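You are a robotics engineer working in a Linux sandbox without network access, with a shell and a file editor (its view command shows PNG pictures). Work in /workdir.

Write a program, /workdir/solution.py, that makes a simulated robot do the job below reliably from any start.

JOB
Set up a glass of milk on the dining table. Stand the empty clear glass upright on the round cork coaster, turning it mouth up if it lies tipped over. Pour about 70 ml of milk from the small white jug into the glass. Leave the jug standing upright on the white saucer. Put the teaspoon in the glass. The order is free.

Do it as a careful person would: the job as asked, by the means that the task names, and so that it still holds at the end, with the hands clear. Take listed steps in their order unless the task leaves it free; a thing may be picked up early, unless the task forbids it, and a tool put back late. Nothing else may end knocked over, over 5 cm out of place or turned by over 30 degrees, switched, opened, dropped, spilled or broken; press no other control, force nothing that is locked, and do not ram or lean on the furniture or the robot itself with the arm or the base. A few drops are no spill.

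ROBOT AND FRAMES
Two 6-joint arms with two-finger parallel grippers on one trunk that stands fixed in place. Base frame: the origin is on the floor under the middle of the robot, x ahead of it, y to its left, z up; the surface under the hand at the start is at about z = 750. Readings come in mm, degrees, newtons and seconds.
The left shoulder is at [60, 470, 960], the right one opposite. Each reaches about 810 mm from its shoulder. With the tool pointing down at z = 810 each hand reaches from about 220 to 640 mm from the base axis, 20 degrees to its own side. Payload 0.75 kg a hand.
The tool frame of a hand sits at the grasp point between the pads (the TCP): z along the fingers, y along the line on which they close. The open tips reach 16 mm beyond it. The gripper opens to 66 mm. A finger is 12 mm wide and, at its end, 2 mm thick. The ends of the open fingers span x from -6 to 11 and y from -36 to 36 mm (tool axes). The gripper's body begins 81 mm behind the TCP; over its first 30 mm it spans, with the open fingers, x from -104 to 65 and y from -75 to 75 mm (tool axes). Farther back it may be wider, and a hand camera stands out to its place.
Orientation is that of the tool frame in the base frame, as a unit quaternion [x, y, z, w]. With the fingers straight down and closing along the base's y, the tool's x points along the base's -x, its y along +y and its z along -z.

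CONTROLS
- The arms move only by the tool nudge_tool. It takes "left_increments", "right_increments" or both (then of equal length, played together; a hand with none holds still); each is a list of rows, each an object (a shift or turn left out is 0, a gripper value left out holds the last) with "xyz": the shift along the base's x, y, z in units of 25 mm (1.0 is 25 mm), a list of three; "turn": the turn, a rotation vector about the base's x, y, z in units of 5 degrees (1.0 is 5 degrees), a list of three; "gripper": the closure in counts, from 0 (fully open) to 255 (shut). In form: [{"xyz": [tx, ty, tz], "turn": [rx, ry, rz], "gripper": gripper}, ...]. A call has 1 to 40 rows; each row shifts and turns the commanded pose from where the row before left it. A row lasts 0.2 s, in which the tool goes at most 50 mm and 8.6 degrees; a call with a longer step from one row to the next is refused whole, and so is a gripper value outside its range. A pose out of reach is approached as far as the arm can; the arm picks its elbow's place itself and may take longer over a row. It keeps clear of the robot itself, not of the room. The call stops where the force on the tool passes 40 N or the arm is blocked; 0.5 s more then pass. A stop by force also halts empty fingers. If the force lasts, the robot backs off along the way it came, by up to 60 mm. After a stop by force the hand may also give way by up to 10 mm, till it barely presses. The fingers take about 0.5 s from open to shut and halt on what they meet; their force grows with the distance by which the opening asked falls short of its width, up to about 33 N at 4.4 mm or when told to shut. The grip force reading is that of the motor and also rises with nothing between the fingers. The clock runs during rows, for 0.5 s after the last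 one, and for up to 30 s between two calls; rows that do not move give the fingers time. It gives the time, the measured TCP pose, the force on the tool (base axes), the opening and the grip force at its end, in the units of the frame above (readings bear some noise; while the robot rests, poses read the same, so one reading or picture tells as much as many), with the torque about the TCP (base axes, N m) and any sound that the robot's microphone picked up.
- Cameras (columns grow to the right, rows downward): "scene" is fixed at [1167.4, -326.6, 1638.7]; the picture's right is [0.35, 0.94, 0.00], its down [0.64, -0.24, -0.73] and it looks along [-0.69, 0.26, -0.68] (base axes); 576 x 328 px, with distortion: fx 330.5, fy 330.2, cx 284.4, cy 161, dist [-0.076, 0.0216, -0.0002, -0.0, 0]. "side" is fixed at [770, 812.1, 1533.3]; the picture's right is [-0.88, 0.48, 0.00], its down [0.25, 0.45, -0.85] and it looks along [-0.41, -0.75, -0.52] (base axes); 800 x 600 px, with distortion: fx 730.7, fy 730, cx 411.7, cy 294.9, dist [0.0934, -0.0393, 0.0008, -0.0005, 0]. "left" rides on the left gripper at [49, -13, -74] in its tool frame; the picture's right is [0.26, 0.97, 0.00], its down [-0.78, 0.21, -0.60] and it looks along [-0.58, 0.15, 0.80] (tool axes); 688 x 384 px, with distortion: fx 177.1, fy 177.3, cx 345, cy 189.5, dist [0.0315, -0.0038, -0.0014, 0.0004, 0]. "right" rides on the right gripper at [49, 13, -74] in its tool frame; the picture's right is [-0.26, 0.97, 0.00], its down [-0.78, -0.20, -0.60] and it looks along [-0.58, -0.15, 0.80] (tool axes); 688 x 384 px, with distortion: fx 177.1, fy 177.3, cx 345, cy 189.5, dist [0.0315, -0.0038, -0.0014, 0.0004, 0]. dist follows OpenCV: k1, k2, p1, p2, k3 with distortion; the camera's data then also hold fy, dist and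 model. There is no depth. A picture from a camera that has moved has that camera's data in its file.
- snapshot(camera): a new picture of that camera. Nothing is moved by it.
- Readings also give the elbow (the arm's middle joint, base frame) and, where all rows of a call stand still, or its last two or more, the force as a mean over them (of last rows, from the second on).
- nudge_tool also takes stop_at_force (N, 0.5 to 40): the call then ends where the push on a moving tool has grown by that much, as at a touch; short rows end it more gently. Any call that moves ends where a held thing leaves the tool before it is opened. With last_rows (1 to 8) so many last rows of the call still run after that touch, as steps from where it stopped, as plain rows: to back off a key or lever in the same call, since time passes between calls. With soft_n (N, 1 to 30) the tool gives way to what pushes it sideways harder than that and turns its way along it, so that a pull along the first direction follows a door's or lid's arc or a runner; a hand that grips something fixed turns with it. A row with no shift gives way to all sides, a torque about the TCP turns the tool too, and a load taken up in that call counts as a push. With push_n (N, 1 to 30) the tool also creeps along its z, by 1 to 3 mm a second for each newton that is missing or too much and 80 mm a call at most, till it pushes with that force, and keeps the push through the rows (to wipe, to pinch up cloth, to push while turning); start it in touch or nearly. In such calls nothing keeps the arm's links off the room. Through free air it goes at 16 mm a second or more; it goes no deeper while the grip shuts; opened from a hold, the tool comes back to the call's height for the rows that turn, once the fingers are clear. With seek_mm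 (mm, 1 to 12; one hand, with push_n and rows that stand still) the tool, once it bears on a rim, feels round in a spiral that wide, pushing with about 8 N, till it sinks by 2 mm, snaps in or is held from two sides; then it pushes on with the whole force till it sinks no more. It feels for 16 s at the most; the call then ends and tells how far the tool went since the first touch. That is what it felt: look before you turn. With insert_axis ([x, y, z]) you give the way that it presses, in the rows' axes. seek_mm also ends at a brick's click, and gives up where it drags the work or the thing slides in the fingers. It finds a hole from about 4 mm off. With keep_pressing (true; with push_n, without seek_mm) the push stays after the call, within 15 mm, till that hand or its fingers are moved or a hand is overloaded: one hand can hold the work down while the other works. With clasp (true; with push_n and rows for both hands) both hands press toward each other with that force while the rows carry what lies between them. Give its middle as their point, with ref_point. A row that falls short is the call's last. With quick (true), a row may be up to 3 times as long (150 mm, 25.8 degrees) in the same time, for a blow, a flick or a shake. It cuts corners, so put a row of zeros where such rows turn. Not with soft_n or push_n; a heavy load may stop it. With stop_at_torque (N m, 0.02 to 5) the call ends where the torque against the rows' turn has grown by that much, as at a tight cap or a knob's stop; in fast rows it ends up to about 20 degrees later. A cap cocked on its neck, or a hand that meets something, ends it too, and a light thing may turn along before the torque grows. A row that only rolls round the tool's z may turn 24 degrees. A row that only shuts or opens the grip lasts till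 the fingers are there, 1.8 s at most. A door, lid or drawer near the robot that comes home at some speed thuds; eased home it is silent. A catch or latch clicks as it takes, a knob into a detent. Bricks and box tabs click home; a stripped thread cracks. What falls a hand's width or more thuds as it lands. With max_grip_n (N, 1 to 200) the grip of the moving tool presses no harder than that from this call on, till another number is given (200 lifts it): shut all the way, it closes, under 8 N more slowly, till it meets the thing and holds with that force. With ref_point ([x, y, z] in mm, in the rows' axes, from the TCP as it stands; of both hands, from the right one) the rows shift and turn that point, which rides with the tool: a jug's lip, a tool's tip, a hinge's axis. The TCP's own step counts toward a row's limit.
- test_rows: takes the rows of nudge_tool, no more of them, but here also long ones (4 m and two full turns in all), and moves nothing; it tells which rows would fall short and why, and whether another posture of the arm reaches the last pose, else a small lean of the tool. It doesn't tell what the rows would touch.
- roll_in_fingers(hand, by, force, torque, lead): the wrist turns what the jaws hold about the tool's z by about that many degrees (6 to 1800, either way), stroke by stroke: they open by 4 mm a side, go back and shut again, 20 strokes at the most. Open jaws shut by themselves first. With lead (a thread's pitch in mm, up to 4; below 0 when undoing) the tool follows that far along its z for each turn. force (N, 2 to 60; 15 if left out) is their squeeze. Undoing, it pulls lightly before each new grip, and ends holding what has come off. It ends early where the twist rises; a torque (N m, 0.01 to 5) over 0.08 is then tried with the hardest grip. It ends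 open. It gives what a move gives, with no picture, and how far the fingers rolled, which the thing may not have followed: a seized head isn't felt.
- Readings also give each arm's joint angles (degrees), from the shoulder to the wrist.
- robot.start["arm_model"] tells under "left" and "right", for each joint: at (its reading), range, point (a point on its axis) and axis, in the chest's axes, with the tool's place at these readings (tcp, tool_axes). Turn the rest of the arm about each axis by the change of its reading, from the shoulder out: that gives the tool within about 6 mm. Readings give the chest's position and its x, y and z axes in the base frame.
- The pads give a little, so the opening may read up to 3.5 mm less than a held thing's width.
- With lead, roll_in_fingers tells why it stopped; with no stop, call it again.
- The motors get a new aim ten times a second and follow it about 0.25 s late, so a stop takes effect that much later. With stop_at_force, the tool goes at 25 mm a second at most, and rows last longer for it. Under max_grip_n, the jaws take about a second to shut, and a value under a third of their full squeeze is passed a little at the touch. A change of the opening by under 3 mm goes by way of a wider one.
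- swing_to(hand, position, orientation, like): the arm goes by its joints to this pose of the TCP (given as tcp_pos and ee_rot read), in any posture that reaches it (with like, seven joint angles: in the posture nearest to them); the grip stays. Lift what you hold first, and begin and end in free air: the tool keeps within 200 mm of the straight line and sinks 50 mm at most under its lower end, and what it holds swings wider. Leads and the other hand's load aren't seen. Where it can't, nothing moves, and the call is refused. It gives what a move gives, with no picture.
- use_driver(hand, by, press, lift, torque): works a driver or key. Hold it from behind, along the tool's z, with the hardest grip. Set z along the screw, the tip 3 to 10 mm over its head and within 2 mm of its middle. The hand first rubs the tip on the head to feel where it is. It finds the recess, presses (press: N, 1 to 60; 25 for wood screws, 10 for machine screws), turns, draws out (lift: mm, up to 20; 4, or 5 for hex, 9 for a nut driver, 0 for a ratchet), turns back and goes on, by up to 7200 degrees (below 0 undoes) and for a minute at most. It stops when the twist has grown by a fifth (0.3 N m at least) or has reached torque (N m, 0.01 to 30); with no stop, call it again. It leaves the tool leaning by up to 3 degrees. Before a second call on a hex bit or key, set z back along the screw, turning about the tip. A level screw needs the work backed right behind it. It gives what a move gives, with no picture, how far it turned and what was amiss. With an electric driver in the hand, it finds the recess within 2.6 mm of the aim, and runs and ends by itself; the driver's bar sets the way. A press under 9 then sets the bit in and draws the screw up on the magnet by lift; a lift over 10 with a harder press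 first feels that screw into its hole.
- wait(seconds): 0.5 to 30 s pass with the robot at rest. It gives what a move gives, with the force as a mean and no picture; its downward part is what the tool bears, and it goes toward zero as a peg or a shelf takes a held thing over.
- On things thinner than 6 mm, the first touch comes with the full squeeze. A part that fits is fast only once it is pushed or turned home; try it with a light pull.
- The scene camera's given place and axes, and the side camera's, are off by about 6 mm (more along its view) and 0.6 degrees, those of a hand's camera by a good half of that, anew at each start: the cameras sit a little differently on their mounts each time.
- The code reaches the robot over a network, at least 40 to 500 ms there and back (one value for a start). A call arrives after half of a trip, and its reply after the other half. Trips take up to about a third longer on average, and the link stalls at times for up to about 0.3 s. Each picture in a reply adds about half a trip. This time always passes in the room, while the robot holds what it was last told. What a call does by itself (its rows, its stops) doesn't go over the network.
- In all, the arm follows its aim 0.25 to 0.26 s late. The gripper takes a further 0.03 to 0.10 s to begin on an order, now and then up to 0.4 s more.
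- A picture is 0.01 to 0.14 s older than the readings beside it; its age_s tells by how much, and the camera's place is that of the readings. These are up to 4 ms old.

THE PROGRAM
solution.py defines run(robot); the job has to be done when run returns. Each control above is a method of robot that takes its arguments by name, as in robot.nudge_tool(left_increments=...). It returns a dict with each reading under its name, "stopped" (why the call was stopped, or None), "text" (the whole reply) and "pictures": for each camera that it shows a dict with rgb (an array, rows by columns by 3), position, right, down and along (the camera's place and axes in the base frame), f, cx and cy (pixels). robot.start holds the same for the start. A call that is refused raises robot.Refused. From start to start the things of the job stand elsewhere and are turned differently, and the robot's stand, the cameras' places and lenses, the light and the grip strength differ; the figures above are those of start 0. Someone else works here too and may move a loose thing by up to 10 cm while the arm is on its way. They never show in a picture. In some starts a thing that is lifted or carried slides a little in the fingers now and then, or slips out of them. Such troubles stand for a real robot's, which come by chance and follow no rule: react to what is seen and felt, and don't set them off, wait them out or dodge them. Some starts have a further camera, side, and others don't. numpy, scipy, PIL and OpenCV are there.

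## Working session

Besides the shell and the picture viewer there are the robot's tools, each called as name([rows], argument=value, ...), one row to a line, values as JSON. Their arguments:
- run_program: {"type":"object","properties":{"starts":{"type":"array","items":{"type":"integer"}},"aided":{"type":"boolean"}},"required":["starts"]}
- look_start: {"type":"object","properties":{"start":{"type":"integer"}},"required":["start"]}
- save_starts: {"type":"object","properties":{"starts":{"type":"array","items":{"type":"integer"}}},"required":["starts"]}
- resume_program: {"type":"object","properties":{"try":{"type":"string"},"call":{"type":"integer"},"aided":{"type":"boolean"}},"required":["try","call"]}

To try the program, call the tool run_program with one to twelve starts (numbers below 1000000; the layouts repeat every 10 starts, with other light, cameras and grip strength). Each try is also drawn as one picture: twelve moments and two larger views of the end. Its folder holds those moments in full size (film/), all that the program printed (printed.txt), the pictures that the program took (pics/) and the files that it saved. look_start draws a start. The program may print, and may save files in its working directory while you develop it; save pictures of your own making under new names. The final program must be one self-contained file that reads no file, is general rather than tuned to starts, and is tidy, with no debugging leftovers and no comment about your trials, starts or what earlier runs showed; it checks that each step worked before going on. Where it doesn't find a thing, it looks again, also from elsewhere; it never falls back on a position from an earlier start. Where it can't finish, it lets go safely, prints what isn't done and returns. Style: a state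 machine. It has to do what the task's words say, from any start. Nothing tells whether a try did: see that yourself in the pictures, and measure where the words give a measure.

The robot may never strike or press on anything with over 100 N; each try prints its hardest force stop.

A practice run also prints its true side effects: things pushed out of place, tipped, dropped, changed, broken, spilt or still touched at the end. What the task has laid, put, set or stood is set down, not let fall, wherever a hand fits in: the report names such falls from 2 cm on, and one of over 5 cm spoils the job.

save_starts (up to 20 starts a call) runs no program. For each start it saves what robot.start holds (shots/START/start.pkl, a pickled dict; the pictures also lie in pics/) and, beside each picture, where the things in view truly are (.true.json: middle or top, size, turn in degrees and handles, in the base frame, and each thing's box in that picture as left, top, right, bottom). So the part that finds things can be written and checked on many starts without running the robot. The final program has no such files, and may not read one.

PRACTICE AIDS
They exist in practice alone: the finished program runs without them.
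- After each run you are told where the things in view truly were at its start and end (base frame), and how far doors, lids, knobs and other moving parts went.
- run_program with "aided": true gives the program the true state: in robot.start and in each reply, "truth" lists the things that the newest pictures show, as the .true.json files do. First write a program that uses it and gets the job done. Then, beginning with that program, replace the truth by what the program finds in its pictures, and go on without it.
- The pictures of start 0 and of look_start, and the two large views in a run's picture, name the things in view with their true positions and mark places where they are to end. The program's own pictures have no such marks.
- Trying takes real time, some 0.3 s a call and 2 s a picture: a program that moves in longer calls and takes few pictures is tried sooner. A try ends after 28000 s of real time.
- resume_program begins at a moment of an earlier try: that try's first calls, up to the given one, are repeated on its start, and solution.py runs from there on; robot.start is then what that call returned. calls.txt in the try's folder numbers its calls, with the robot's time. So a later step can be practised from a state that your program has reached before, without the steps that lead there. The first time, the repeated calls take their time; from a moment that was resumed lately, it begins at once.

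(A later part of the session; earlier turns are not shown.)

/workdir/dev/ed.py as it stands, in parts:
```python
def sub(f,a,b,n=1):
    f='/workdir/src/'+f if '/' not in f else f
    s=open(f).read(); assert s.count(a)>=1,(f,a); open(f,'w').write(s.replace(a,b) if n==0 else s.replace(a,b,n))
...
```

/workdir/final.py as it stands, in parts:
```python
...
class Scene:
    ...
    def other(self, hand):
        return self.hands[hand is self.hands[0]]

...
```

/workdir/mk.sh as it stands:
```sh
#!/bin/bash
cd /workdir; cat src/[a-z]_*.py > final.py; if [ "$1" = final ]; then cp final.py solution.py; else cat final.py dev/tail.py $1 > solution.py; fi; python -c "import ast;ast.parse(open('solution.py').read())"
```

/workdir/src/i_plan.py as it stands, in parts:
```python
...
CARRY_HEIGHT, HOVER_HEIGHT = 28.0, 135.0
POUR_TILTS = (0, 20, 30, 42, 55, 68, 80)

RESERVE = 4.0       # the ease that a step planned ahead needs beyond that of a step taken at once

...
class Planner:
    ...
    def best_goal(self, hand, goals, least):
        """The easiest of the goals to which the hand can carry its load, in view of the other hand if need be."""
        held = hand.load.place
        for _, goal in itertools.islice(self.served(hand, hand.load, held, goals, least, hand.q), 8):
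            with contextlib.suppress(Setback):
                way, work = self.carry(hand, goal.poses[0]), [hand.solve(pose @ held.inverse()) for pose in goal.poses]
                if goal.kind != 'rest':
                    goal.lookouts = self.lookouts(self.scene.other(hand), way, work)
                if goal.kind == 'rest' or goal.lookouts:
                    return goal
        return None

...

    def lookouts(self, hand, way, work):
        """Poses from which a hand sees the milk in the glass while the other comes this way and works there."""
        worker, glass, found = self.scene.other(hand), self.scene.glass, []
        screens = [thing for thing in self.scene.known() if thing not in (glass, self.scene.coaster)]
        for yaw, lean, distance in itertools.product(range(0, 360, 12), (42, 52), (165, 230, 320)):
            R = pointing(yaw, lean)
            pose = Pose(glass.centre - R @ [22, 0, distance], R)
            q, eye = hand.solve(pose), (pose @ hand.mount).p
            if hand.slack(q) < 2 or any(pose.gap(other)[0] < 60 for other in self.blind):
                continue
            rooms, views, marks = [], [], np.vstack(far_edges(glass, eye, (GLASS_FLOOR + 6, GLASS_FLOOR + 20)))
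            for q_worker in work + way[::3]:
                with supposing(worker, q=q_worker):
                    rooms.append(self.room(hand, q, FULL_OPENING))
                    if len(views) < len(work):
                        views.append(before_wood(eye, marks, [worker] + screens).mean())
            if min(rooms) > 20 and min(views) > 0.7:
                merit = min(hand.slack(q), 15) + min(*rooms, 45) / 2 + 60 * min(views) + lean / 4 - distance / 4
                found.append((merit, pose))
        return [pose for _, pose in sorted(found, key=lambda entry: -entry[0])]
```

```bash
cd /workdir && cat src/d_view.py src/f_belief.py src/g_search.py
```

```text
# ---------------------------------------------------------------- pictures

def camera_pose(picture):
    u, _, v = np.linalg.svd(np.array([picture['right'], picture['down'], picture['along']], float).T)
    return Pose(picture['position'], u @ v)


def blurred(image, sigma):
    return cv2.GaussianBlur(image, (0, 0), sigma)


class View:
    """One picture: its lens, its colour channels, and what hides parts of the room in it."""

    def __init__(self, picture, hand):
        self.hand, self.tool, self.width = hand, hand.pose, hand.width
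        self.rgb, self.unblocked = np.asarray(picture['rgb']), None
        self.focal = np.array([picture['f'], picture.get('fy', picture['f'])])
        self.centre = np.array([picture['cx'], picture['cy']])
        self.dist = np.asarray(picture.get('dist', np.zeros(5)), float)
        rgb = self.rgb.astype(np.float32)
        light = np.log(rgb.mean(axis=2) + 12)
        self.channels = {'white': rgb.min(axis=2), 'red': rgb[..., 0], 'warm': rgb[..., 0] - 0.6 * rgb[..., 2],
                         'plain': 100 * (rgb[..., 2] + 6) / (np.maximum(rgb[..., 0], rgb[..., 2]) + 6),
                         'rough': 600 * blurred(np.abs(light - blurred(light, 1.6)), 0.9)}

    @property
    def pose(self):
        return self.tool @ self.hand.mount

    def pixels(self, local):
        """Where points given in the camera's frame fall in the picture."""
        depth = np.maximum(local[..., 2], 1e-3)
        x, y = np.clip(local[..., 0] / depth, -2.6, 2.6), np.clip(local[..., 1] / depth, -2.0, 2.0)
        k1, k2, p1, p2, k3 = self.dist
        r2 = np.minimum(x * x + y * y, 6.0)
        gain = 1 + r2 * (k1 + r2 * (k2 + r2 * k3))
        bent = [x * gain + 2 * p1 * x * y + p2 * (r2 + 2 * x * x), y * gain + p1 * (r2 + 2 * y * y) + 2 * p2 * x * y]
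        return np.stack(bent, axis=-1) * self.focal + self.centre

    def project(self, points):
        return self.pixels(self.pose.inverse()(points))

    def rays(self, pixels):
        """The directions of pixels in the camera's frame."""
        matrix = np.array([[self.focal[0], 0, self.centre[0]], [0, self.focal[1], self.centre[1]], [0, 0, 1]])
        flat = cv2.undistortPoints(np.asarray(pixels, float).reshape(-1, 1, 2), matrix, self.dist)[:, 0]
        return np.c_[flat, np.ones(len(flat))]

    def shows(self, local):
        """Which points of the camera's frame are in the picture and not behind the camera's own fingers."""
        pixels = self.pixels(local)
        limit = np.array(self.rgb.shape[1::-1]) - 4
        seen = (local[:, 2] > 15) & (pixels > 3).all(axis=1) & (pixels < limit).all(axis=1)
        seen[seen] = ~behind_fingers(self.hand.mount, local[seen], self.width)
        return seen

    def mask(self, things):
        """Sets the channel 'free' to those pixels that show neither the fingers nor any of these things."""
        if self.unblocked is None:
            rows, columns = np.mgrid[2:self.rgb.shape[0]:4, 2:self.rgb.shape[1]:4]
            rays = self.rays(np.stack([columns, rows], axis=-1))
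            clear = ~behind_fingers(self.hand.mount, 300 * rays, self.width).reshape(rows.shape)
            self.unblocked = cv2.resize(clear.astype(np.uint8), self.rgb.shape[1::-1], interpolation=cv2.INTER_NEAREST)
        free = self.unblocked.copy()
        for thing in things:
            for part in map(self.pose.inverse() @ thing.pose, thing.parts):
                if part[:, 2].min() > 10:
                    cv2.fillConvexPoly(free, cv2.convexHull(self.pixels(part).astype(np.int32)), 0)
        self.channels['free'] = cv2.erode(free, np.ones((7, 7)), borderValue=0).astype(np.float32)

    def sample(self, channel, pixels):
        grid = pixels.astype(np.float32)
        values = cv2.remap(self.channels[channel], grid[..., 0], grid[..., 1], cv2.INTER_CUBIC,
                           borderMode=cv2.BORDER_REPLICATE)
        return np.maximum(values, 0.0)

    def silhouette(self, parts, relative, spacing=2.5):
        """Points on the outline of a shape made of convex parts, with their outward normals in the picture."""
        points, normals, places, borders = [np.zeros((0, 3))], [np.zeros((0, 2))], [np.zeros((0, 2))], []
        for number, part in enumerate(parts):
            local = relative(part)
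            if local[:, 2].min() < 10:
                continue
            pixels = self.pixels(local)
            corner = cv2.convexHull(pixels.astype(np.float32), returnPoints=False)[:, 0]
            if len(corner) < 3:
                continue
            after = np.roll(corner, -1)
            side = pixels[after] - pixels[corner]
            length = np.linalg.norm(side, axis=1) + 1e-9
            normal = np.c_[side[:, 1], -side[:, 0]] / length[:, None]
            run = np.r_[0, np.cumsum(length)]
            along = np.arange(spacing * (number * 0.618 % 1), min(run[-1], 3000), spacing)
            k = np.searchsorted(run, along, 'right') - 1
            share = (along - run[k]) / length[k]
            a, b = corner[k], after[k]
            in_depth = share * local[a, 2] / (share * local[a, 2] + (1 - share) * local[b, 2])
            points.append(part[a] + in_depth[:, None] * (part[b] - part[a]))
            normals.append(normal[k])
            places.append(pixels[a] + share[:, None] * side[k])
            borders.append((normal, (normal * pixels[corner]).sum(axis=1)))
        points, normals, places = map(np.vstack, (points, normals, places))
        outer = np.ones(len(points), bool)
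        for normal, offset in borders:
            outer[outer] = ((places + 0.6 * normals)[outer] @ normal.T - offset).max(axis=1) > 0
        return points[outer], normals[outer]

    def edges(self, channel, pixels, normals, reach):
        """Offset along each normal to the best edge that is bright inside, and its contrast.

        The channel 'rough' shows thin lines, and in it a ridge is sought in place of an edge."""
        steps = np.arange(-reach - 4, reach + 4.01, 0.5)
        profile = self.sample(channel, pixels[:, None] + steps[:, None] * normals[:, None])
        if channel == 'rough':
            answer = -3.0 * ndimage.gaussian_filter1d(profile, 2.8, order=2, mode='nearest')
        else:
            answer = -ndimage.gaussian_filter1d(profile, 1.3, order=1, mode='nearest')
        level = ndimage.uniform_filter1d(profile, 9, mode='nearest') + 15
        merit = answer / level ** 0.5 * np.exp(-0.5 * (steps / (1.2 * reach)) ** 2)
        k, row = np.argmax(merit[:, 8:-8], axis=1) + 8, np.arange(len(pixels))
        for _ in range(2):
            climb = 1 * (answer[row, k + 1] > answer[row, k]) - 1 * (answer[row, k - 1] > answer[row, k])
            k = np.clip(k + climb, 1, len(steps) - 2)
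        a, b, c = answer[row, k - 1], answer[row, k], answer[row, k + 1]
        peak = np.clip(0.5 * (a - c) / np.minimum(a - 2 * b + c, -1e-6), -1, 1)
        return steps[k] + 0.5 * peak, b / level[row, k]


def behind_planes(origin, points, planes):
    """Which of the lines from origin to the points cross a convex body."""
    start = planes[:, :3] @ origin + planes[:, 3]
    rate = (points - origin) @ planes[:, :3].T
    cut = -start / np.where(np.abs(rate) < 1e-9, 1e-9, rate)
    return np.where(rate < 0, cut, 0).max(axis=1) < np.where(rate >= 0, cut, 1).min(axis=1)


def behind_fingers(mount, local, width):
    points, hidden = mount(local), np.zeros(len(local), bool)
    for mirror, planes in itertools.product(([1, 1, 1], [1, -1, 1]), FINGER_PLANES):
        gap = [0.0, width / 2, 0.0]
        hidden |= behind_planes(mount.p * mirror - gap, points * mirror - gap, planes)
    return hidden


def fit_mount(mount, views):
    """The camera's true place on the hand, from the dark fingers' outline before a bright background."""
    fields = []
    for view in views:
        grey = cv2.resize(view.rgb.astype(np.float32).mean(axis=2), None, fx=3, fy=3, interpolation=cv2.INTER_CUBIC)
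        dark = (grey < 0.56 * np.percentile(grey, 75)).astype(np.uint8)
        distance = cv2.distanceTransform(1 - dark, cv2.DIST_L2, 5) - cv2.distanceTransform(dark, cv2.DIST_L2, 5)
        fields.append(blurred(distance.astype(float), 1.5) / 3)

    def misfit(twist):
        back, misses = mount.nudged(twist).inverse(), []
        for view, field in zip(views, fields):
            pixels = 3 * view.pixels(back(both_fingers(FINGER_EDGES, view.width))) + 1
            misses.append(ndimage.map_coordinates(field, pixels.T[::-1], order=1, mode='nearest'))
        return np.concatenate(misses + [twist[:3] / 8, 1.5 * twist[3:]])

    twist = np.zeros(6)
    for scale in (10.0, 2.0, 0.5):
        twist = least_squares(misfit, twist, loss='soft_l1', f_scale=scale).x
    return mount.nudged(twist), np.mean(np.abs(misfit(twist)) < 1.0)


# ---------------------------------------------------------------- fitting outlines, and the estimate of all places

def before_wood(eye, points, screens):
    """Which points are seen against the bare table, with nothing before or behind them."""
    rays = points - eye
    behind = eye + rays * np.maximum((TABLE - eye[2]) / np.minimum(rays[:, 2:], -1e-3), 1.0)
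    bare = ((behind[:, :2] > TABLE_LOW) & (behind[:, :2] < TABLE_HIGH)).all(axis=1)
    return bare & in_sight(eye, behind, screens)


def in_sight(eye, points, screens):
    seen = np.ones(len(points), bool)
    for screen in screens:
        seen[seen] = ~screen.hides(eye, points[seen])
    return seen


class Sighting:
    """The fit of things' outlines to one picture, from coarse to fine.

    The unknowns are a twist of the camera and one of each thing, with the given covariance."""

    def __init__(self, view, poses, prior, screens, hints=None):
        self.view, self.poses, self.things, self.screens = view, poses, list(poses), screens
        self.count, self.shown, self.support = {}, {}, {}
        self.twists = np.concatenate([np.zeros(6)] + [poses[t].twist_to((hints or poses)[t]) for t in poses])
        for narrowing in (0.1, 0.05, 0.0) if hints else (1.0, 0.6, 0.3, 0.1, 0.0):
            start = self.twists
            rows, misses, reaches = self.measure(prior * narrowing ** 2)
            for _ in range(4):
                left = misses + rows @ (self.twists - start)
                weight = 1 / (1 + (left / np.maximum(0.6, reaches / 4)) ** 2) / np.maximum(1.5, reaches / 2) ** 2
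                self.information = rows.T @ (rows * weight[:, None])
                self.pull = self.information @ start - rows.T @ (weight * misses)
                self.twists = prior @ np.linalg.solve(np.eye(len(prior)) + self.information @ prior, self.pull)

    def pose(self, thing):
        return self.poses[thing].nudged(self.twists.reshape(-1, 6)[1 + self.things.index(thing)])

    def measure(self, doubt):
        """Each found edge's miss, and how it changes with the twists.

        Misses are counted in pixels, or in 0.7 mm where a thing is so near that this is more."""
        view, pivot = self.view, self.view.tool.p
        eye = view.pose.turned(self.twists[3:6], pivot).shifted(self.twists[:3])
        back = eye.inverse()
        rows, notes = [np.zeros((0, len(doubt)))], [np.zeros((0, 2))]
        for k, thing in enumerate(self.things):
            pose, whole, votes = self.pose(thing), 0, [np.zeros(0)]
            screens = [screen for screen in self.screens if screen is not thing]
            for points, normals, channel, needs_wood in thing.marks(view, back @ pose):
                points, whole = pose(points), whole + len(points)
                seen = view.shows(back(points))
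                seen[seen] = (before_wood if needs_wood else in_sight)(eye.p, points[seen], screens)
                if not seen.any():
                    continue
                points, normals = points[seen], normals[seen]
                pixels = view.pixels(back(points))
                slope = np.stack([((view.pixels(back(points + 0.1 * axis)) - pixels) * normals).sum(axis=1) / 0.1
                                  for axis in np.eye(3)], axis=1)
                scale = np.maximum(1.0, 0.7 * np.linalg.norm(slope, axis=1, keepdims=True))
                slope /= scale
                block = np.zeros((len(points), len(doubt)))
                block[:, :6] = -np.c_[slope, np.radians(np.cross(points - pivot, slope))]
                block[:, 6 * k + 6:6 * k + 12] = np.c_[slope, np.radians(np.cross(points - pose.p, slope))]
                reach = np.clip(np.round(3 * np.sqrt(abs(np.mean(((block @ doubt) * block).sum(axis=1))))), 3, 24)
                offset, contrast = view.edges(channel, pixels, normals * scale, reach)
                found = contrast > thing.contrast
                rows.append(block[found])
                notes.append(np.c_[-offset, np.full(len(offset), reach)][found])
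                votes.append(np.where(found & (np.abs(offset) < (1.4 if channel == 'rough' else 1.0)), 1.0, -0.3))
            votes = np.concatenate(votes)
            self.count[thing], self.shown[thing] = len(votes), len(votes) / max(whole, 1)
            self.support[thing] = votes.sum() / max(len(votes), 1)
        return (np.vstack(rows), *np.vstack(notes).T)


class Belief:
    """One Gaussian estimate of the hands' reading errors and the places of all things."""

    def __init__(self, items):
        ends = np.cumsum([item.size for item in items])
        self.slots = {item: slice(end - item.size, end) for item, end in zip(items, ends)}
        self.cov = np.zeros((ends[-1], ends[-1]))

    def restart(self, item, spread):
        """Forgets what ties the item to the others and gives it this spread."""
        self.loosen(item, spread, 0.0)

    def loosen(self, item, spread, keep=1.0):
        slot = self.slots[item]
        self.cov[slot, :] *= np.reshape(keep, (-1, 1))
        self.cov[:, slot] *= keep
        self.cov[slot, slot] += item.spread(spread)

    def mapping(self, items):
        matrix = np.zeros((6 * len(items), len(self.cov)))
        for k, item in enumerate(items):
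            for owner, block in item.links():
                matrix[6 * k:6 * k + 6, self.slots[owner]] += block
        return matrix

    def fit(self, view, things, screens, hints=None, loose=None):
        """Fits things to a fresh picture without changing the estimate; loose adds spreads to some items."""
        mapping = self.mapping([view.hand] + things)
        added = np.concatenate([(loose or {}).get(item, np.zeros(6)) for item in [view.hand] + things])
        prior = mapping @ self.cov @ mapping.T + np.diag(added ** 2)
        return Sighting(view, {thing: thing.pose for thing in things}, prior, screens, hints)

    def accept(self, sighting):
        mapping = self.mapping([sighting.view.hand] + sighting.things)
        shared = self.cov @ mapping.T
        gain = shared @ np.linalg.inv(np.eye(len(mapping)) + sighting.information @ mapping @ shared)
        self.cov -= gain @ sighting.information @ shared.T
        self.cov = (self.cov + self.cov.T) / 2
        change = gain @ sighting.pull
        for item, slot in self.slots.items():
            if change[slot].any():
                item.correct(change[slot])
        sighting.view.tool = sighting.view.hand.pose


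class Hand(Arm):
    """An arm whose readings are corrected by what its camera has seen.

    The correction is made of joint offsets, a fixed offset of the tool, and a rest that fades with travel."""

    size = 18
    PASSING = np.array([1.8, 1.8, 1.8, 0.3, 0.3, 0.3])
    SPREAD = np.r_[[2.0] * 6, [4.0] * 3, [1.5] * 3, PASSING]

    def __init__(self, robot, side):
        super().__init__(robot, side)
        self.errors = np.zeros(self.size)
        self.given_mount = self.reading.inverse() @ camera_pose(robot.start['pictures'][side])
        self.mount = self.given_mount
        self.last_look, self.aligned = self.reading, False
        self.load, self.way_out = None, []

    def true_pose(self, q):
        e = self.errors
        return (self.forward(q + e[:6]) @ Pose(e[6:9], turn(e[9:12]))).nudged(e[12:])

    def solve(self, pose):
        """The joint readings at which the tool truly has this pose."""
        e = self.errors
        return self.joints(pose.nudged(-e[12:]) @ Pose(e[6:9], turn(e[9:12])).inverse()) - e[:6]

    @property
    def pose(self):
        return self.true_pose(self.q)

    @property
    def target(self):
        return self.true_pose(self.wanted)

    def links(self):
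        elbow, wrist, axes, tool = self.chain(self.q + self.errors[:6])
        origins = np.array([self.shoulder, self.shoulder, elbow, wrist, wrist, wrist])
        joints = np.c_[np.radians(np.cross(axes, tool.p - origins)), axes].T
        return [(self, np.hstack([joints, np.kron(np.eye(2), tool.R), np.eye(6)]))]

    @staticmethod
    def spread(sizes):
        return np.diag(np.square(sizes))

    def correct(self, change):
        self.errors += change

    def balls(self, q, opening):
        """Centres and radii of balls that cover the fingers, the hand and the arm."""
        elbow, wrist, _, _ = self.chain(q + self.errors[:6])
        local = np.vstack([both_fingers(FINGER_BALLS[:, :3], opening), HAND_BALLS[:, :3]])
        centres = np.vstack([self.true_pose(q)(local), np.linspace(wrist, elbow, 7)[1:]])
        return centres, np.r_[FINGER_BALLS[:, 3], FINGER_BALLS[:, 3], HAND_BALLS[:, 3], [38.0] * 6]

    def hides(self, eye, points):
        centres, radii = self.balls(self.q, self.width)
        rays, offsets = points - eye, centres - eye
        share = np.clip(rays @ offsets.T / (rays ** 2).sum(axis=1, keepdims=True), 0, 1)
        return (np.linalg.norm(share[..., None] * rays[:, None] - offsets, axis=2) < radii + 5).any(axis=1)

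    def photograph(self, belief):
        picture = self.robot.snapshot(camera=self.side)['pictures'][self.side]
        self.reading = camera_pose(picture) @ self.given_mount.inverse()
        self.q = self.joints(self.reading)
        length, angle = self.last_look.gap(self.reading)
        keep = np.exp(-0.08 - length / 400 - angle / 90)
        self.errors[12:] *= keep
        belief.loosen(self, np.r_[np.zeros(12), self.PASSING * np.sqrt(1 - keep ** 2)], np.r_[np.ones(12), [keep] * 6])
        self.last_look = self.reading
        return View(picture, self)


# ---------------------------------------------------------------- searching the table

CELL = 3.0
GRID = np.stack(np.meshgrid(*map(np.arange, TABLE_LOW, TABLE_HIGH, (CELL, CELL)), [TABLE], indexing='ij'), -1)[:, :, 0]


def evidence(views, tone, depth, level):
    """For each cell at this height, how surely nearly all views show something unlike wood there."""
    layers = []
    for view in views:
        local = view.pose.inverse()(GRID + level * UP)
        pixels = view.pixels(local)
        seen = (view.sample('free', pixels) > 0.9) & (local[..., 2] > 15)
        value = np.log(view.sample(tone, pixels) + 8)
        if seen.any():
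            layers.append(np.where(seen, np.clip((value - np.percentile(value[seen], 35)) / depth, 0, 1), 2.0))
    layers = np.sort(layers + [np.full(GRID.shape[:2], 2.0)], axis=0)
    rank = (layers < 2).sum(axis=0) // 4
    return np.take_along_axis(layers, rank[None], axis=0)[0].astype(np.float32)


def template(parts, rest, level):
    """A shape's section at this height and a band around it, as masks on the grid."""
    mask = np.zeros((71, 71), np.uint8)
    for part in map(rest, parts):
        if part[:, 2].min() - 7 < TABLE + level < part[:, 2].max() + 7:
            outline = cv2.convexHull((16 * (part[:, 1::-1] / CELL + 35)).astype(np.int32))
            cv2.fillConvexPoly(mask, outline, 1, shift=4)
    away = cv2.distanceTransform(1 - mask, cv2.DIST_L2, 3)
    return mask.astype(np.float32), ((away > 1) & (away < 6)).astype(np.float32)


def candidates(views, thing, count):
    """The poses at which the thing would best explain what stands out from the wood."""
    maps, found = lru_cache(None)(partial(evidence, views)), []
    for rest in thing.rests():
        score = 0.0
        for tone, depth, level, parts in thing.cues(rest):
            seen, (inside, band) = maps(tone, depth, level), template(parts, rest, level)
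            score += cv2.filter2D(np.where(seen > 1, 0.2, seen).astype(np.float32), -1,
                                  inside / inside.sum() - band / band.sum(), borderType=cv2.BORDER_REPLICATE)
        peaks = np.argwhere(score == ndimage.maximum_filter(score, 15))
        for cell in sorted(map(tuple, peaks), key=score.__getitem__)[-3:]:
            found.append((score[cell], rest.shifted(GRID[cell] - TABLE * UP)))
    chosen = []
    for _, pose in sorted(found, key=lambda entry: -entry[0]):
        alike = [apart(pose(thing.middle), other(thing.middle)) < 25 and pose.gap(other)[1] < 40 for other in chosen]
        if not any(alike) and sum(abs(pose.tilt - other.tilt) < 45 for other in chosen) < count:
            chosen.append(pose)
    return chosen


def examine(views, thing, pose, known):
    """Refines a guess of a resting thing's pose in the nearest views; returns the support for it and the pose."""
    near = [view for view in views if view.shows(view.pose.inverse()([pose(thing.middle)]))[0]]
    near.sort(key=lambda view: np.linalg.norm(view.pose.p - pose.p))
    support = 0.0
    for length, angle in ((5, 8), (3, 4)):
        prior = np.diag(np.r_[np.zeros(6), thing.freedom(pose, length, angle)] ** 2)
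        fits = [Sighting(view, {thing: pose}, prior, known) for view in near[:6]]
        weights = np.array([fit.shown[thing] ** 2 for fit in fits])
        if weights.sum() < 0.2:
            return 0.0, pose
        supports = np.array([max(fit.support[thing], 0.01) for fit in fits])
        support = weights @ supports / (weights.sum() + 0.1)
        pose = pose.nudged(np.average([fit.twists[6:] for fit in fits], 0, weights * supports ** 3))
    return support, pose


def seated(thing, pose, known):
    """A vessel's pose at the height of what it stands on."""
    if pose.tilt > 20 or not isinstance(thing, (Glass, Jug)):
        return pose
    tops = [base.top for base in known if isinstance(base, (Coaster, Saucer)) and apart(base.pose.p, pose.p) < 45]
    return Pose([*pose.p[:2], TABLE + max(tops, default=0.0)], pose.R)


def search(views, thing, known):
    """The pose of a thing that rests on the table, or None if no place convinces."""
    for view in views:
        view.mask(known)
    guesses = [seated(thing, pose, known) for pose in candidates(views, thing, 6)]
    support, pose = max((examine(views, thing, pose, known) for pose in guesses), key=lambda entry: entry[0])
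    return pose if support > thing.convincing else None
```

```bash
cd /workdir && cat dev/tail.py dev/nt.sh dev/rl.py dev/kin.py dev/kk.sh dev/kinr.py dev/ed.py; cat /tmp/k.py
```

```text
# ---- development logging
import pickle, traceback, time
np.set_printoptions(suppress=True,linewidth=220,precision=1)
class Log:
    def __init__(s,robot): s.robot=robot; s.start=robot.start; s.Refused=robot.Refused; s.log=[({k:v for k,v in robot.start.items()},None)]; s.out=open('notes.txt','w'); s.truth=list(robot.start.get('truth') or []); s.t=0; s.job=None
    def __getattr__(s,name):
        f=getattr(s.robot,name)
        def call(**kw):
            try: r=f(**kw)
            except s.Refused as e: s.note('REFUSED',e); raise
            k=dict(r); k['pictures']={c:{a:b for a,b in p.items() if a!='rgb'} for c,p in (r.get('pictures') or {}).items()}
            s.log.append((k,{'call':name,'kw':kw})); s.truth=list(r.get('truth') or [])+s.truth[:40]; s.t=r.get('time_s',s.t)
            if r.get('stopped'): s.note('STOP',r['stopped'],[r.get(h+'_wrist_force') for h in('left','right')])
            for h in('left','right'):
                if h+'_increments' in kw:
                    F=np.linalg.norm(r[h+'_wrist_force'])
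                    if F>28: s.note('   force',h,round(F),r[h+'_joint angles'])
            if 'sound' in r['text'].lower(): s.note('SOUND',[l for l in r['text'].split('\n') if 'sound' in l.lower()])
            return r
        return call
    def note(s,*a): print('[%d %.0fs]'%(len(s.log)-1,s.t),*a,file=s.out,flush=True)
def true_poses(T):
    T={t['name']:t for t in T[::-1]}; o={}
    for a,b in (('milk jug','jug'),('saucer','saucer'),('coaster','coaster'),('teaspoon','teaspoon'),('tumbler','glass')):
        if a in T: o[b]=T[a]
    return o
def overlay(view,things,k=2,gamma=.7):
    im=cv2.resize((255*(view.rgb/255.)**gamma).astype(np.uint8)[...,::-1],None,fx=k,fy=k,interpolation=cv2.INTER_CUBIC)
    for t in things:
        if t.place is None: continue
        rel=view.pose.inverse()@t.pose
        for X,N,line,_ in t.marks(view,rel):
            if len(X):
                c=rel(X)
                for u,v in view.pixels(c[view.shows(c)]): cv2.circle(im,(int(((u+.5)*k-.5)*16),int(((v+.5)*k-.5)*16)),9,(0,0,255) if line=='rough' else (0,255,0),-1,cv2.LINE_AA,4)
    return im
def wrapm(cls,name,after=None,before=None):
    f=getattr(cls,name); static=isinstance(cls.__dict__.get(name),staticmethod)
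    def g(*a,**k):
        if before: before(*a)
        r=f(*a,**k)
        if after: after(r,*a)
        return r
    g.__name__=name; setattr(cls,name,staticmethod(g) if static else g)
def run(robot):
    R=Log(robot); last={}; looks=[]
    def err(t):
        T=true_poses(R.log[-1][0].get('truth') or []).get(t.name)
        if not T: return ''
        c=np.array(T.get('centre',T.get('top')),float)
        mine={'jug':lambda:t.pose([18.1,0,50]),'glass':lambda:t.pose([0,0,46]),'teaspoon':lambda:t.pose([0,0,7])}.get(t.name,lambda:np.r_[t.pose.p[:2],c[2]])()
        if t.name in('coaster','saucer') and not last.get('n')==len(R.log): last.update(n=len(R.log),drift=mine-c)
        elif t.name not in('coaster','saucer'): mine=mine-last.get('drift',0)
        return '(%s%s)'%(','.join('%.0f'%v for v in mine-c),' t%d/%d'%(round(t.pose.tilt),T['tilt']) if t.holder and 'tilt' in T else '')
    wrapm(Belief,'accept',after=lambda r,b,g:last.update(g=g))
    def looked(r,sc,h):
        v,seen=r; g=last.pop('g',None); n=len(R.log)-1
        looks.append(dict(n=n,side=h.side,tool=(h.pose.p,h.pose.R),mount=(h.mount.p,h.mount.R),width=h.width,poses={t.name:(t.pose.p,t.pose.R) for t in sc.known()},state=last.get('state')))
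        R.note('  look',h.side[0],'w%.1f'%h.width,*(['%.0f/%.1f'%(np.linalg.norm(g.twists[:3]),np.linalg.norm(g.twists[3:6]))]+['%s%s %s%s'%(t.name[:5],'*r%.0f'%t.reach() if t.holder else '','%d:%.2f'%(g.count[t],g.support[t]) if t in g.count else 'OUT',err(t)) for t in sc.known() if g.count.get(t,99)>9 and not t.base] if g else ['not aligned']))
        cv2.imwrite('o%03d.jpg'%n,overlay(v,sc.known()),[cv2.IMWRITE_JPEG_QUALITY,85])
    wrapm(Scene,'look',after=looked)
    wrapm(Scene,'find',after=lambda r,sc,v,th:len(th)>3 and R.note('found',*['%s %s y%.0f t%.0f;'%(t.name,t.centre.round(),t.pose.yaw,t.pose.tilt) for t in sc.known()]))
    wrapm(Arm,'settle',after=lambda r,h,*a:r>2.6 and R.note('     settle left %.1f'%r))
    wrapm(Moves,'press_down',before=lambda h,height,*a:last.update(h0=(height(),len(R.log))),after=lambda r,h,height,*a:R.note('   pressed: height %.1f -> %.1f in %d'%(last['h0'][0],height(),len(R.log)-last['h0'][1])))
    ds=dark_share; globals()['dark_share']=lambda *a:(R.note('   dark %.3f'%ds(*a)),ds(*a))[1]
    wrapm(Job,'read_level',after=lambda r,j,o:R.note('   tilt %.1f milk %.1f'%(j.scene.jug.pose.tilt,j.scene.milk)))
    wrapm(Job,'choose_goal',after=lambda g,j,h,t:g and R.note('   goal',g.kind,g.base.name if g.base else g.poses[-1].p,g.yaw,'q',h.solve(g.poses[-1]@t.place.inverse()),'reach %.0f'%t.reach()))
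    fm=fit_mount
    def fm2(m,v):
        r=fm(m,v); R.note('mount',m.twist_to(r[0]),'%.2f'%r[1]); return r
    globals()['fit_mount']=fm2
    def entering(name):
        def f(j):
            last['state']=name; p=j.pick
            R.note('==',name,*(['%s %s ease %.0f cost %.0f tip'%(p.hand.side,p.thing.name,p.ease,p.grasp.cost),p.grasp.tool(FINGER_TIP),p.hand.solve(p.thing.pose@p.grasp.tool)] if name=='take' else []))
        return f
    for name in 'calibrate survey take deliver put_down set_down pour dip inspect recover give_up finish'.split(): wrapm(Job,name,before=entering(name))
    import builtins
    def pr(*a,**k):
        builtins.print(*a,**k)
        if 'file' not in k: R.note('PRINT',*a)
    globals()['print']=pr
    try: Job(R).run()
    except Exception: R.note(traceback.format_exc()); print(traceback.format_exc()[-500:])
    pickle.dump((R.log,looks),open('log.pkl','wb'))
#!/bin/bash
# compact notes: drops landmarks from look lines
sed -E 's/ (tea t|sauce|coast) [0-9]+:[0-9.-]+(\([^)]*\))?//g; s/ tea t OUT//' /workdir/runs/$1/notes.txt | cut -c1-170
"""load looks of a run as views"""
exec(open('/workdir/dev/off.py').read())
from PIL import Image
class H: pass
def load(run,only=None):
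    log,looks=pickle.load(open(f'/workdir/runs/{run}/log.pkl','rb')); out=[]
    files=dict(zip([k for k,(r,c) in enumerate(log) if c and c['call']=='snapshot'],sorted((f for f in glob.glob(f'/workdir/runs/{run}/pics/*.png') if '/000_' not in f),key=lambda f:int(f.split('/')[-1].split('_')[0]))))
    for l in (l for l in looks if only is None or l["n"] in only):
        h=H(); h.pose=Pose(*l['tool']); h.mount=Pose(*l['mount']); h.width=l['width']; h.side=l['side']
        p=dict(log[l['n']][0]['pictures'][h.side]); p['rgb']=np.asarray(Image.open(files[l['n']]).convert('RGB'))
        v=View(p,h); v.n=l['n']; v.poses={k:Pose(*x) for k,x in l['poses'].items()}; v.state=l['state']; v.truth=log[l['n']][0].get('truth') or []; v.run=run; out.append(v)
    return out
def crop(v,pts,size=400,gamma=.6,marks=(),margin=1.25):
    px=v.project(pts); c=(px.min(0)+px.max(0))/2; r=max((px.max(0)-px.min(0)).max()*margin/2,14); k=size/2/r
    M=np.array([[k,0,size/2-k*c[0]],[0,k,size/2-k*c[1]]]); im=cv2.warpAffine((255*(v.rgb/255.)**gamma).astype(np.uint8)[...,::-1].copy(),M,(size,size),flags=cv2.INTER_CUBIC)
    for X,col in marks:
        for u in v.project(X)@M[:,:2].T+M[:,2]: cv2.circle(im,tuple((u*16).astype(int)),14,col,-1,cv2.LINE_AA,4)
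    cv2.putText(im,'%s:%d'%(v.run.split('start')[1],v.n),(3,14),0,.5,(0,255,255),1); return im
def sheet(ims,cols,f='/workdir/viz/a.png'):
    ims=list(ims)
    while len(ims)%cols: ims.append(ims[0]*0)
    cv2.imwrite(f,np.vstack([np.hstack(ims[k:k+cols]) for k in range(0,len(ims),cols)]))
"""planner-only test: ideal arms, perfect sight"""
exec(open('/workdir/dev/off.py').read())
LAY=[((403,176),(371,-311,88),(626,-424),(454,-15,-138),(445,-113)),((339,80),(319,-188,7),(542,-344),(466,147,-60),(479,-86)),((304,41),(399,-157,133),(651,-286),(441,163,112),(482,-103)),
((298,-36),(463,-225,91),(627,-268),(563,28,136),(479,-86)),((313,-30),(311,-177,97),(536,-406),(443,161,-173),(479,-86)),((368,-33),(377,-324,1),(576,-279),(632,109,-177),(474,-131)),
((338,3),(362,-296,108),(543,-270),(578,70,74),(479,-86)),((251,135),(412,-349,-83),(652,-283),(635,123,157),(479,-86)),((319,170),(319,-273,-84),(664,-396),(473,184,81),(479,-86)),((367,-23),(309,-271,-12),(498,-466),(571,181,-78),(479,-86))]
START=pickle.load(open('/workdir/runs/010_start40/log.pkl','rb'))[0][1]
class R(Fake):
    def wait(s,seconds): pass
def ideal_run(h,path,grip=None,**o):
    h.q=h.wanted=np.array(path[-1]); h.reading=h.forward(h.q); h.rows=getattr(h,'rows',0)+len(path); h.minq3=min(getattr(h,'minq3',99),min(q[2] for q in path))
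Arm.run=ideal_run; Arm.settle=lambda h,*a,**k:0
def grip(h,o,**k): h.width=max(o,4)
Arm.grip=grip
Scene.look=lambda s,h:(None,s.known())
def press(h,height,*a): h.run([h.solve(h.target.shifted(-height()*UP))])
Moves.press_down=staticmethod(press)
_attach=Scene.attach
def attach(s,t,h,g): _attach(s,t,h,g); t.place=JOB.pick.grasp.held.turned(RNG.normal(0,1,3)*[3,2,3]*(t is not s.spoon),FINGER_TIP).shifted([0,0,abs(RNG.normal(0,2))*(t is not s.spoon)])
Scene.attach=attach
RNG=np.random.default_rng(0); dark_share=lambda *a:1
Scene.find=lambda *a:None
_lay=Scene.lay
def lay(s,t,p,*a): _lay(s,t,p.nudged(RNG.normal(0,1,6)*[3,3,0,0,0,3]) if t.holder else p,*a)
Scene.lay=lay
def milk_in(g,v):
    global MILK
    MILK=max(MILK,(JOB.scene.jug.pose.tilt-55)*5.4); return MILK
def trial(n,move=None,verbose=True):
    global JOB,MILK
    MILK=0; JOB=job=Job(R(START)); s=job.scene; c,j,sa,sp,g=LAY[n]
    P={s.coaster:Pose([*c,750]),s.jug:Pose(np.r_[j[:2],750]-18.1*towards(j[2]),rot_z(j[2])),s.saucer:Pose([*sa,750]),s.spoon:Pose([*sp[:2],750],rot_z(sp[2])),s.glass:lying(g,180),s.tin:Pose([600,-100,750])}
    for t in P: s.lay(t,P[t])
    if move: move(s)
    for h in s.hands: h.aligned=True; h.run([h.solve(post(h,*PARKING))])
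    state=job.decide; out=[]; t0=time.time(); sb=0
    while state:
        name=state.__name__
        try:
            for h in s.hands: h.minq3=99
            if name in('finish','inspect'): ok=s.glass_is_placed() and s.jug_is_placed() and s.spoon.base and s.poured; break
            state=state()
            if name=='take': p=job.pick; tip=p.grasp.tool(FINGER_TIP); out.append('\n   %s %s e%.0f %s q3 %.0f'%(p.hand.side[0],p.thing.name,p.ease,'x%.0f c%.0f'%(tip[0],p.grasp.cost) if p.thing is s.spoon else 'b%.0f'%heading(tip),p.hand.minq3))
            if name in('deliver','put_down') and job.goal: g=job.goal; out.append('-> %s %s y%d'%(g.kind,g.base.name if g.base else g.poses[-1].p[:2].astype(int),g.yaw))
            if name in('set_down','pour','dip'): out.append('q3 %.0f'%job.worker.minq3)
        except Setback as e:
            out.append('\n   !! %s: %s'%(name,e)); sb+=1; state=job.recover if sb<3 else job.finish
    if verbose or not ok or sb: print(n,'OK' if ok else 'FAILED','%.0fs'%(time.time()-t0),*out,flush=True)
    return ok,sb,job.picks
if __name__=='__main__':
    for n in map(int,sys.argv[1:] or range(10)): trial(n)
#!/bin/bash
cd /workdir; python dev/kin.py 0 2 4 6 8 > /tmp/k1.txt 2>&1 & python dev/kin.py 1 3 5 7 9 > /tmp/k2.txt 2>&1; wait; cat /tmp/k1.txt /tmp/k2.txt | tr -d '\n' | sed -E 's/([0-9] (OK|FAILED))/\n\1/g; s/   / |/g; s/ -> / >/g; s/ q3 /q/g; s/teaspoon/spoon/g' | cut -c1-420
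"""random layouts and random shifts for the planner"""
__name__='x'; exec(open('/workdir/dev/kin.py').read())
def layout(r,wide):
    def move(s):
        while True:
            U=r.uniform
            P={s.coaster:Pose([U(250,410),U(-40,185),750]),s.jug:Pose([U(300,465),U(-350,-150),750],rot_z(U(0,360))),s.saucer:Pose([U(495,665),U(-470,-260),750]),s.spoon:Pose([U(440,640),U(-20,190),750],rot_z(U(0,360))),
               s.glass:lying((479+U(-35,5),-86+U(-45,5)),180+U(-8,8)) if r.random()<.8 else Pose([U(400,500),U(-150,-50),750]),s.tin:Pose([600,-100,750])}
            if wide: t=s.things[r.choice([0,1,2,4,5])]; P[t]=P[t].shifted(U(40,100)*towards(U(0,360)))
            for t in P: t.place=P[t]
            if all(a.distance(b.pose(b.skin)).min()>15 for a in P for b in P if a is not b) and min(t.pose(t.corners)[:,0].min() for t in P)>200: break
        global DESC; DESC=' '.join('%s(%.0f,%.0f,%.0f)'%(t.name[:5],*t.centre[:2],t.pose.yaw if t is not s.glass else t.pose.tilt) for t in P if t is not s.tin)
    return move
if sys.argv[1]=='one':
    k=int(sys.argv[2]); trial(0,layout(np.random.default_rng(k),k%2),True); print(DESC)
else:
  for k in range(int(sys.argv[1]),int(sys.argv[2])):
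    t0=time.time(); import io
    b=io.StringIO()
    with contextlib.redirect_stdout(b): ok,sb,n=trial(0,layout(np.random.default_rng(k),k%2),True)
    import re; q=min(map(int,re.findall(r'q3 (\d+)',b.getvalue())),default=0)
    print(k,'OK' if ok else 'FAILED','sb',sb,'picks',n,'q3',q,'%.0fs'%(time.time()-t0),DESC if not ok or sb else '',flush=True)
def sub(f,a,b,n=1):
    f='/workdir/src/'+f if '/' not in f else f
    s=open(f).read(); assert s.count(a)>=1,(f,a); open(f,'w').write(s.replace(a,b) if n==0 else s.replace(a,b,n))
def between(f,a,b,new):
    f='/workdir/src/'+f if '/' not in f else f
    s=open(f).read(); i=s.index(a); j=s.index(b,i) if b else len(s); open(f,'w').write(s[:i]+new+s[j:])
__name__='x'; exec(open('/workdir/dev/kin.py').read())
src=open('/workdir/src/i_plan.py').read()
lo=Planner.lookouts; N=[0]
def lookouts(self,hand,way,work):
    r=lo(self,hand,way,work)
    if not r:
        worker,glass=self.scene.other(hand),self.scene.glass; screens=[t for t in self.scene.known() if t not in (glass,self.scene.coaster)]; out=[]
        for yaw,lean,distance in itertools.product(range(0,360,12),(32,42,52,62),(165,230,320)):
            R=pointing(yaw,lean); pose=Pose(glass.centre-R@[22,0,distance],R); q,eye=hand.solve(pose),(pose@hand.mount).p
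            if hand.slack(q)<2: continue
            marks=np.vstack(far_edges(glass,eye,(18,32))); a=[];b=[];c=[];d=[]
            for qw in work:
                with supposing(worker,q=qw): a.append(self.room(hand,q,66)); c.append(before_wood(eye,marks,[worker]+screens).mean()); d.append(in_sight(eye,marks,[worker]+screens).mean())
            for qw in way[::3]:
                with supposing(worker,q=qw): b.append(self.room(hand,q,66))
            out.append((yaw,lean,distance,round(min(a)),round(min(b)),round(min(c),1),round(min(d),1)))
        print(worker.load.name,'work q',work[-1].round(),len(out),sorted(out,key=lambda o:-(min(o[3],o[4],25)+30*o[5]))[:4]); N[0]+=1
        if N[0]>4: sys.exit()
    return r
Planner.lookouts=lookouts
trial(int(sys.argv[1]))
```

```bash
cd /workdir && timeout 500 python /tmp/k.py 0 2>&1 | cut -c1-400 | tail -20
```

```text
teaspoon work q [-58.  46.  78.  54.  97.  47.] 77 [(96, 52, 320, 66, 26, np.float64(0.5), np.float64(0.5)), (108, 52, 320, 96, 40, np.float64(0.5), np.float64(0.5)), (108, 62, 320, 101, 49, np.float64(0.5), np.float64(0.5)), (96, 62, 320, 86, 17, np.float64(0.5), np.float64(0.5))]
teaspoon work q [-60.  40.  90.  62.  85.  48.] 77 [(108, 52, 320, 109, 40, np.float64(0.6), np.float64(0.6)), (108, 62, 320, 101, 49, np.float64(0.6), np.float64(0.6)), (96, 52, 320, 103, 29, np.float64(0.5), np.float64(0.5)), (84, 52, 320, 73, 22, np.float64(0.5), np.float64(0.5))]
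teaspoon work q [-62.  43.  88.  65.  91.  46.] 77 [(108, 52, 320, 103, 40, np.float64(0.6), np.float64(0.6)), (108, 62, 320, 101, 49, np.float64(0.6), np.float64(0.6)), (96, 52, 320, 97, 30, np.float64(0.3), np.float64(0.3)), (96, 62, 320, 122, 18, np.float64(0.5), np.float64(0.5))]
teaspoon work q [-61.  34. 102.  72.  73.  47.] 77 [(108, 52, 320, 120, 40, np.float64(0.7), np.float64(0.7)), (108, 62, 320, 101, 49, np.float64(0.7), np.float64(0.7)), (96, 52, 320, 111, 31, np.float64(0.6), np.float64(0.6)), (72, 52, 320, 80, 23, np.float64(0.5), np.float64(0.5))]
teaspoon work q [-64.  37. 101.  75.  79.  43.] 77 [(96, 52, 320, 106, 31, np.float64(0.6), np.float64(0.6)), (108, 52, 320, 119, 40, np.float64(0.6), np.float64(0.6)), (108, 62, 320, 101, 49, np.float64(0.6), np.float64(0.6)), (96, 62, 320, 138, 20, np.float64(0.6), np.float64(0.6))]
```

```bash
cd /workdir && python - <<'E'
exec(open('dev/ed.py').read())
sub('i_plan.py',"goal.lookouts = self.lookouts(self.scene.other(hand), way, work)","goal.lookouts = self.lookouts(self.scene.other(hand), way, work, LEAST_VIEW[goal.kind])")
sub('i_plan.py',"def lookouts(self, hand, way, work):","def lookouts(self, hand, way, work, least_view):")
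sub('i_plan.py',"min(views) > 0.7:","min(views) > least_view:")
sub('i_plan.py',"POUR_TILTS = (0, 20, 30, 42, 55, 68, 80)\n\n","POUR_TILTS = (0, 20, 30, 42, 55, 68, 80)\nLEAST_VIEW = {'pour': 0.7, 'dip': 0.45}     # the share of the milk's far edge that the watching hand has to see\n")
E
./mk.sh; cat dev/off.py; timeout 560 dev/kk.sh
```

```text
import sys; sys.path[:0]=['/workdir/dev','/workdir']
import glob,pickle,time
for f in sorted(glob.glob('/workdir/src/[a-y]_*.py')): exec(compile(open(f).read(),f,'exec'))
from vis0 import up,dots,pics
from mont import mont
np.set_printoptions(suppress=True,linewidth=220,precision=2)
class Fake:
    Refused=RuntimeError
    def __init__(s,start): s.start=start
    def snapshot(s,camera): return {'pictures':{camera:s.next}}
def lying(c,hd):
    R=rot_z(hd)@rot_y(90-np.degrees(np.arctan((GLASS_RIM-GLASS_FOOT)/92))); p=np.array([c[0],c[1],0.])-46*R[:,2]; p[2]=750+GLASS_FOOT*abs(R[2,0]); return Pose(p,R)
def true_poses(T):
    T={t['name']:t for t in T[::-1]}; o={}
    if 'milk jug' in T: j=T['milk jug']; o['jug']=Pose(np.r_[j['centre'][:2],j['centre'][2]-50]-18.1*towards(j['yaw']),rot_z(j['yaw']))
    for n in('saucer','coaster'):
        if n in T: o[n]=Pose(np.r_[T[n]['top'][:2],750])
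    if 'teaspoon' in T: t=T['teaspoon']; o['teaspoon']=Pose(np.r_[t['centre'][:2],750],rot_z(t['yaw']))
    if 'lid' in T: o['tea tin']=Pose(np.r_[T['lid']['centre'][:2],750],rot_z(T['lid']['yaw']))
    if 'tumbler' in T: g=T['tumbler']; o['glass']=lying(g['centre'],180) if g['tilt']>45 else Pose(np.r_[g['centre'][:2],g['centre'][2]-46])
    return o
def make_things(): return [Saucer(),Coaster(),Jug(),Tin(),Spoon(),Glass()]
def overlay(view,things,k=2,gamma=.7):
    im=up(view.rgb,k,gamma)
    for t in things:
        if t.place is None: continue
        rel=view.pose.inverse()@t.pose
        for X,N,line,_ in t.marks(view,rel):
            if len(X): c=rel(X); dots(im,view.pixels(c[view.shows(c)]),k,(0,0,255) if line=='rough' else (0,255,0),.7)
    return im

0 OK 6s | r glass e25 b180q99 >rest [290 -50] y90q92 | r jug e25 b-42q93 >pour glass y330q80 >rest saucer y285q63 | l glass e25 b0q69 >rest coaster y120q98 | r spoon e25 x3 c3q67 >rest [390 |0] y240q77 | l spoon e23 x-48 c0q59 >dip glass y240q73
2 OK 56s | r jug e25 b42q97 >rest [ 440 -250] y120q97 | r glass e25 b180q97 >rest [ 290 -100] y90q99 | r jug e25 b42q99 >rest [ 390 -200] y120q97 | r jug e25 b42q99 >rest [ 390 -200] y120q94 | r jug e25 b42q99 >rest [ 390 -200] y120q99 | r jug e25 b42q99 >rest [ 440 -300] y90q99 | r jug e25 b42q99 >pour glass y105q64 >rest saucer y150q49 | r glass e25 b0q51 >rest coaster y300q60 | l spoon e25 x-48 c0q69 >dip glass y3
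4 OK 5s | r jug e25 b42q99 >rest [ 290 -200] y90q99 | r glass e20 b180q98 >rest coaster y105q79 | r jug e25 b-42q80 >pour glass y330q71 >rest saucer y300q78 | l spoon e25 x-48 c0q71 >dip glass y60q78
6 OK 5s | r glass e25 b180q98 >rest coaster y90q66 | r jug e25 b-42q70 >pour glass y330q63 >rest saucer y300q75 | l spoon e19 x-11 c16q61 >rest [490 100] y30q79 | l spoon e20 x-48 c0q56 >dip glass y45q67
8 OK 4s | r glass e25 b180q98 >rest [290 -50] y90q89 | r jug e25 b42q92 >pour glass y330q71 >rest saucer y90q51 | l glass e25 b0q70 >rest coaster y105q99 | l spoon e25 x-48 c0q71 >dip glass y30q89
1 OK 3s | r glass e16 b180q98 >rest [290 -50] y90q92 | r jug e25 b42q92 >pour glass y330q75 >rest saucer y300q69 | l glass e25 b0q69 >rest coaster y105q91 | l spoon e25 x-48 c0q87 >dip glass y45q83
3 OK 5s | r glass e25 b180q98 >rest coaster y105q83 | r jug e25 b-42q71 >pour glass y330q73 >rest saucer y225q58 | l spoon e17 x2 c12q61 >rest [440  50] y90q74 | l spoon e25 x-13 c3q68 >rest [440  50] y90q71 | r spoon e22 x-34 c6q67 >dip glass y150q67
5 OK 5s | r glass e25 b180q99 >rest coaster y90q75 | r jug e25 b-42q77 >pour glass y330q50 >rest saucer y240q53 | l spoon e13 x2 c12q61 >rest [490 150] y240q71 | l spoon e25 x-48 c0q68 >dip glass y180q68
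7 OK 18s | r glass e25 b180q98 >rest [290 -50] y90q89 | r jug e25 b42q90 >pour glass y330q72 >rest saucer y165q46 | l glass e25 b0q70 >rest coaster y105q99 | l spoon e17 x3 c19q64 >rest [390  50] y90q75 | r spoon e25 x-35 c3q64 >dip glass y210q64
9 OK 4s | r glass e25 b180q98 >rest [ 390 -150] y90q91 | r jug e25 b42q93 >pour glass y330q75 >rest saucer y300q92 | r glass e25 b0q75 >rest coaster y300q58 | l spoon e22 x-48 c0q58 >dip glass y180q70
```

```bash
cd /workdir && timeout 500 python /tmp/k.py 2 2>&1 | sed 's/np.float64//g' | cut -c1-400 | tail -20
```

```text
Traceback (most recent call last):
  File "/tmp/k.py", line 21, in <module>
    trial(int(sys.argv[1]))
    ~~~~~^^^^^^^^^^^^^^^^^^
  File "<string>", line 41, in trial
  File "/workdir/src/l_job.py", line 142, in deliver
    self.goal = goal = self.choose_goal(hand, thing)
                       ~~~~~~~~~~~~~~~~^^^^^^^^^^^^^
  File "/workdir/src/l_job.py", line 154, in choose_goal
    goal = self.planner.best_goal(hand, goals, least - RESERVE)
  File "/workdir/src/i_plan.py", line 180, in best_goal
    goal.lookouts = self.lookouts(self.scene.other(hand), way, work, LEAST_VIEW[goal.kind])
                    ~~~~~~~~~~~~~^^^^^^^^^^^^^^^^^^^^^^^^^^^^^^^^^^^^^^^^^^^^^^^^^^^^^^^^^^
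TypeError: lookouts() takes 4 positional arguments but 5 were given
```

```bash
cd /workdir && sed -i 's/def lookouts(self,hand,way,work):/def lookouts(self,hand,way,work,lv):/; s/r=lo(self,hand,way,work)/r=lo(self,hand,way,work,lv)/' /tmp/k.py && timeout 500 python /tmp/k.py 2 2>&1 | sed 's/np.float64//g' | cut -c1-400 | tail -20
```

```text
2 OK 5s 
   r jug e25 b42 q3 97 -> rest [ 440 -250] y120 q3 94 
   r glass e25 b180 q3 95 -> rest [ 340 -100] y90 q3 93 
   r jug e25 b42 q3 93 -> pour glass y315 q3 78 -> rest saucer y195 q3 45 
   r glass e25 b0 q3 46 -> rest coaster y270 q3 57 
   l teaspoon e25 x-48 c0 q3 69 -> dip glass y30 q3 71
```

```bash
cd /workdir && sed -i 's/^trial(int(sys.argv\[1\]))/for a in sys.argv[1:]: trial(int(a))/' /tmp/k.py && timeout 500 python /tmp/k.py 0 2 2>&1 | sed 's/np.float64//g' | cut -c1-400 | tail -20
```

```text
0 OK 8s 
   r glass e25 b180 q3 99 -> rest [290 -50] y90 q3 92 
   r jug e25 b-42 q3 93 -> pour glass y330 q3 80 -> rest saucer y285 q3 63 
   l glass e25 b0 q3 69 -> rest coaster y120 q3 98 
   r teaspoon e25 x3 c3 q3 67 -> rest [390   0] y240 q3 77 
   l teaspoon e23 x-48 c0 q3 59 -> dip glass y240 q3 73
jug work q [  38.   25.  125.  106.   73. -105.] 122 [(240, 62, 320, 65, 62, (1.0), (1.0)), (252, 62, 320, 36, 46, (0.9), (0.9)), (312, 62, 320, 19, 19, (0.8), (0.8)), (240, 52, 320, 38, 10, (1.0), (1.0))]
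jug work q [  43.   21.  132.  126.   66. -114.] 122 [(300, 62, 320, 38, 49, (0.9), (0.9)), (240, 62, 320, 32, 25, (0.8), (0.8)), (312, 62, 320, 19, 19, (1.0), (1.0)), (300, 52, 320, 23, 32, (0.6), (0.6))]
jug work q [  38.   25.  125.  106.   73. -105.] 122 [(240, 62, 320, 65, 62, (1.0), (1.0)), (252, 62, 320, 36, 46, (0.9), (0.9)), (312, 62, 320, 19, 19, (0.8), (0.8)), (240, 52, 320, 38, 10, (1.0), (1.0))]
jug work q [  43.   21.  132.  126.   66. -114.] 122 [(300, 62, 320, 38, 49, (0.9), (0.9)), (240, 62, 320, 32, 25, (0.8), (0.8)), (312, 62, 320, 19, 19, (1.0), (1.0)), (300, 52, 320, 23, 32, (0.6), (0.6))]
jug work q [  38.   25.  125.  106.   73. -105.] 122 [(240, 62, 320, 65, 62, (1.0), (1.0)), (252, 62, 320, 36, 46, (0.9), (0.9)), (312, 62, 320, 19, 19, (0.8), (0.8)), (240, 52, 320, 38, 10, (1.0), (1.0))]
```

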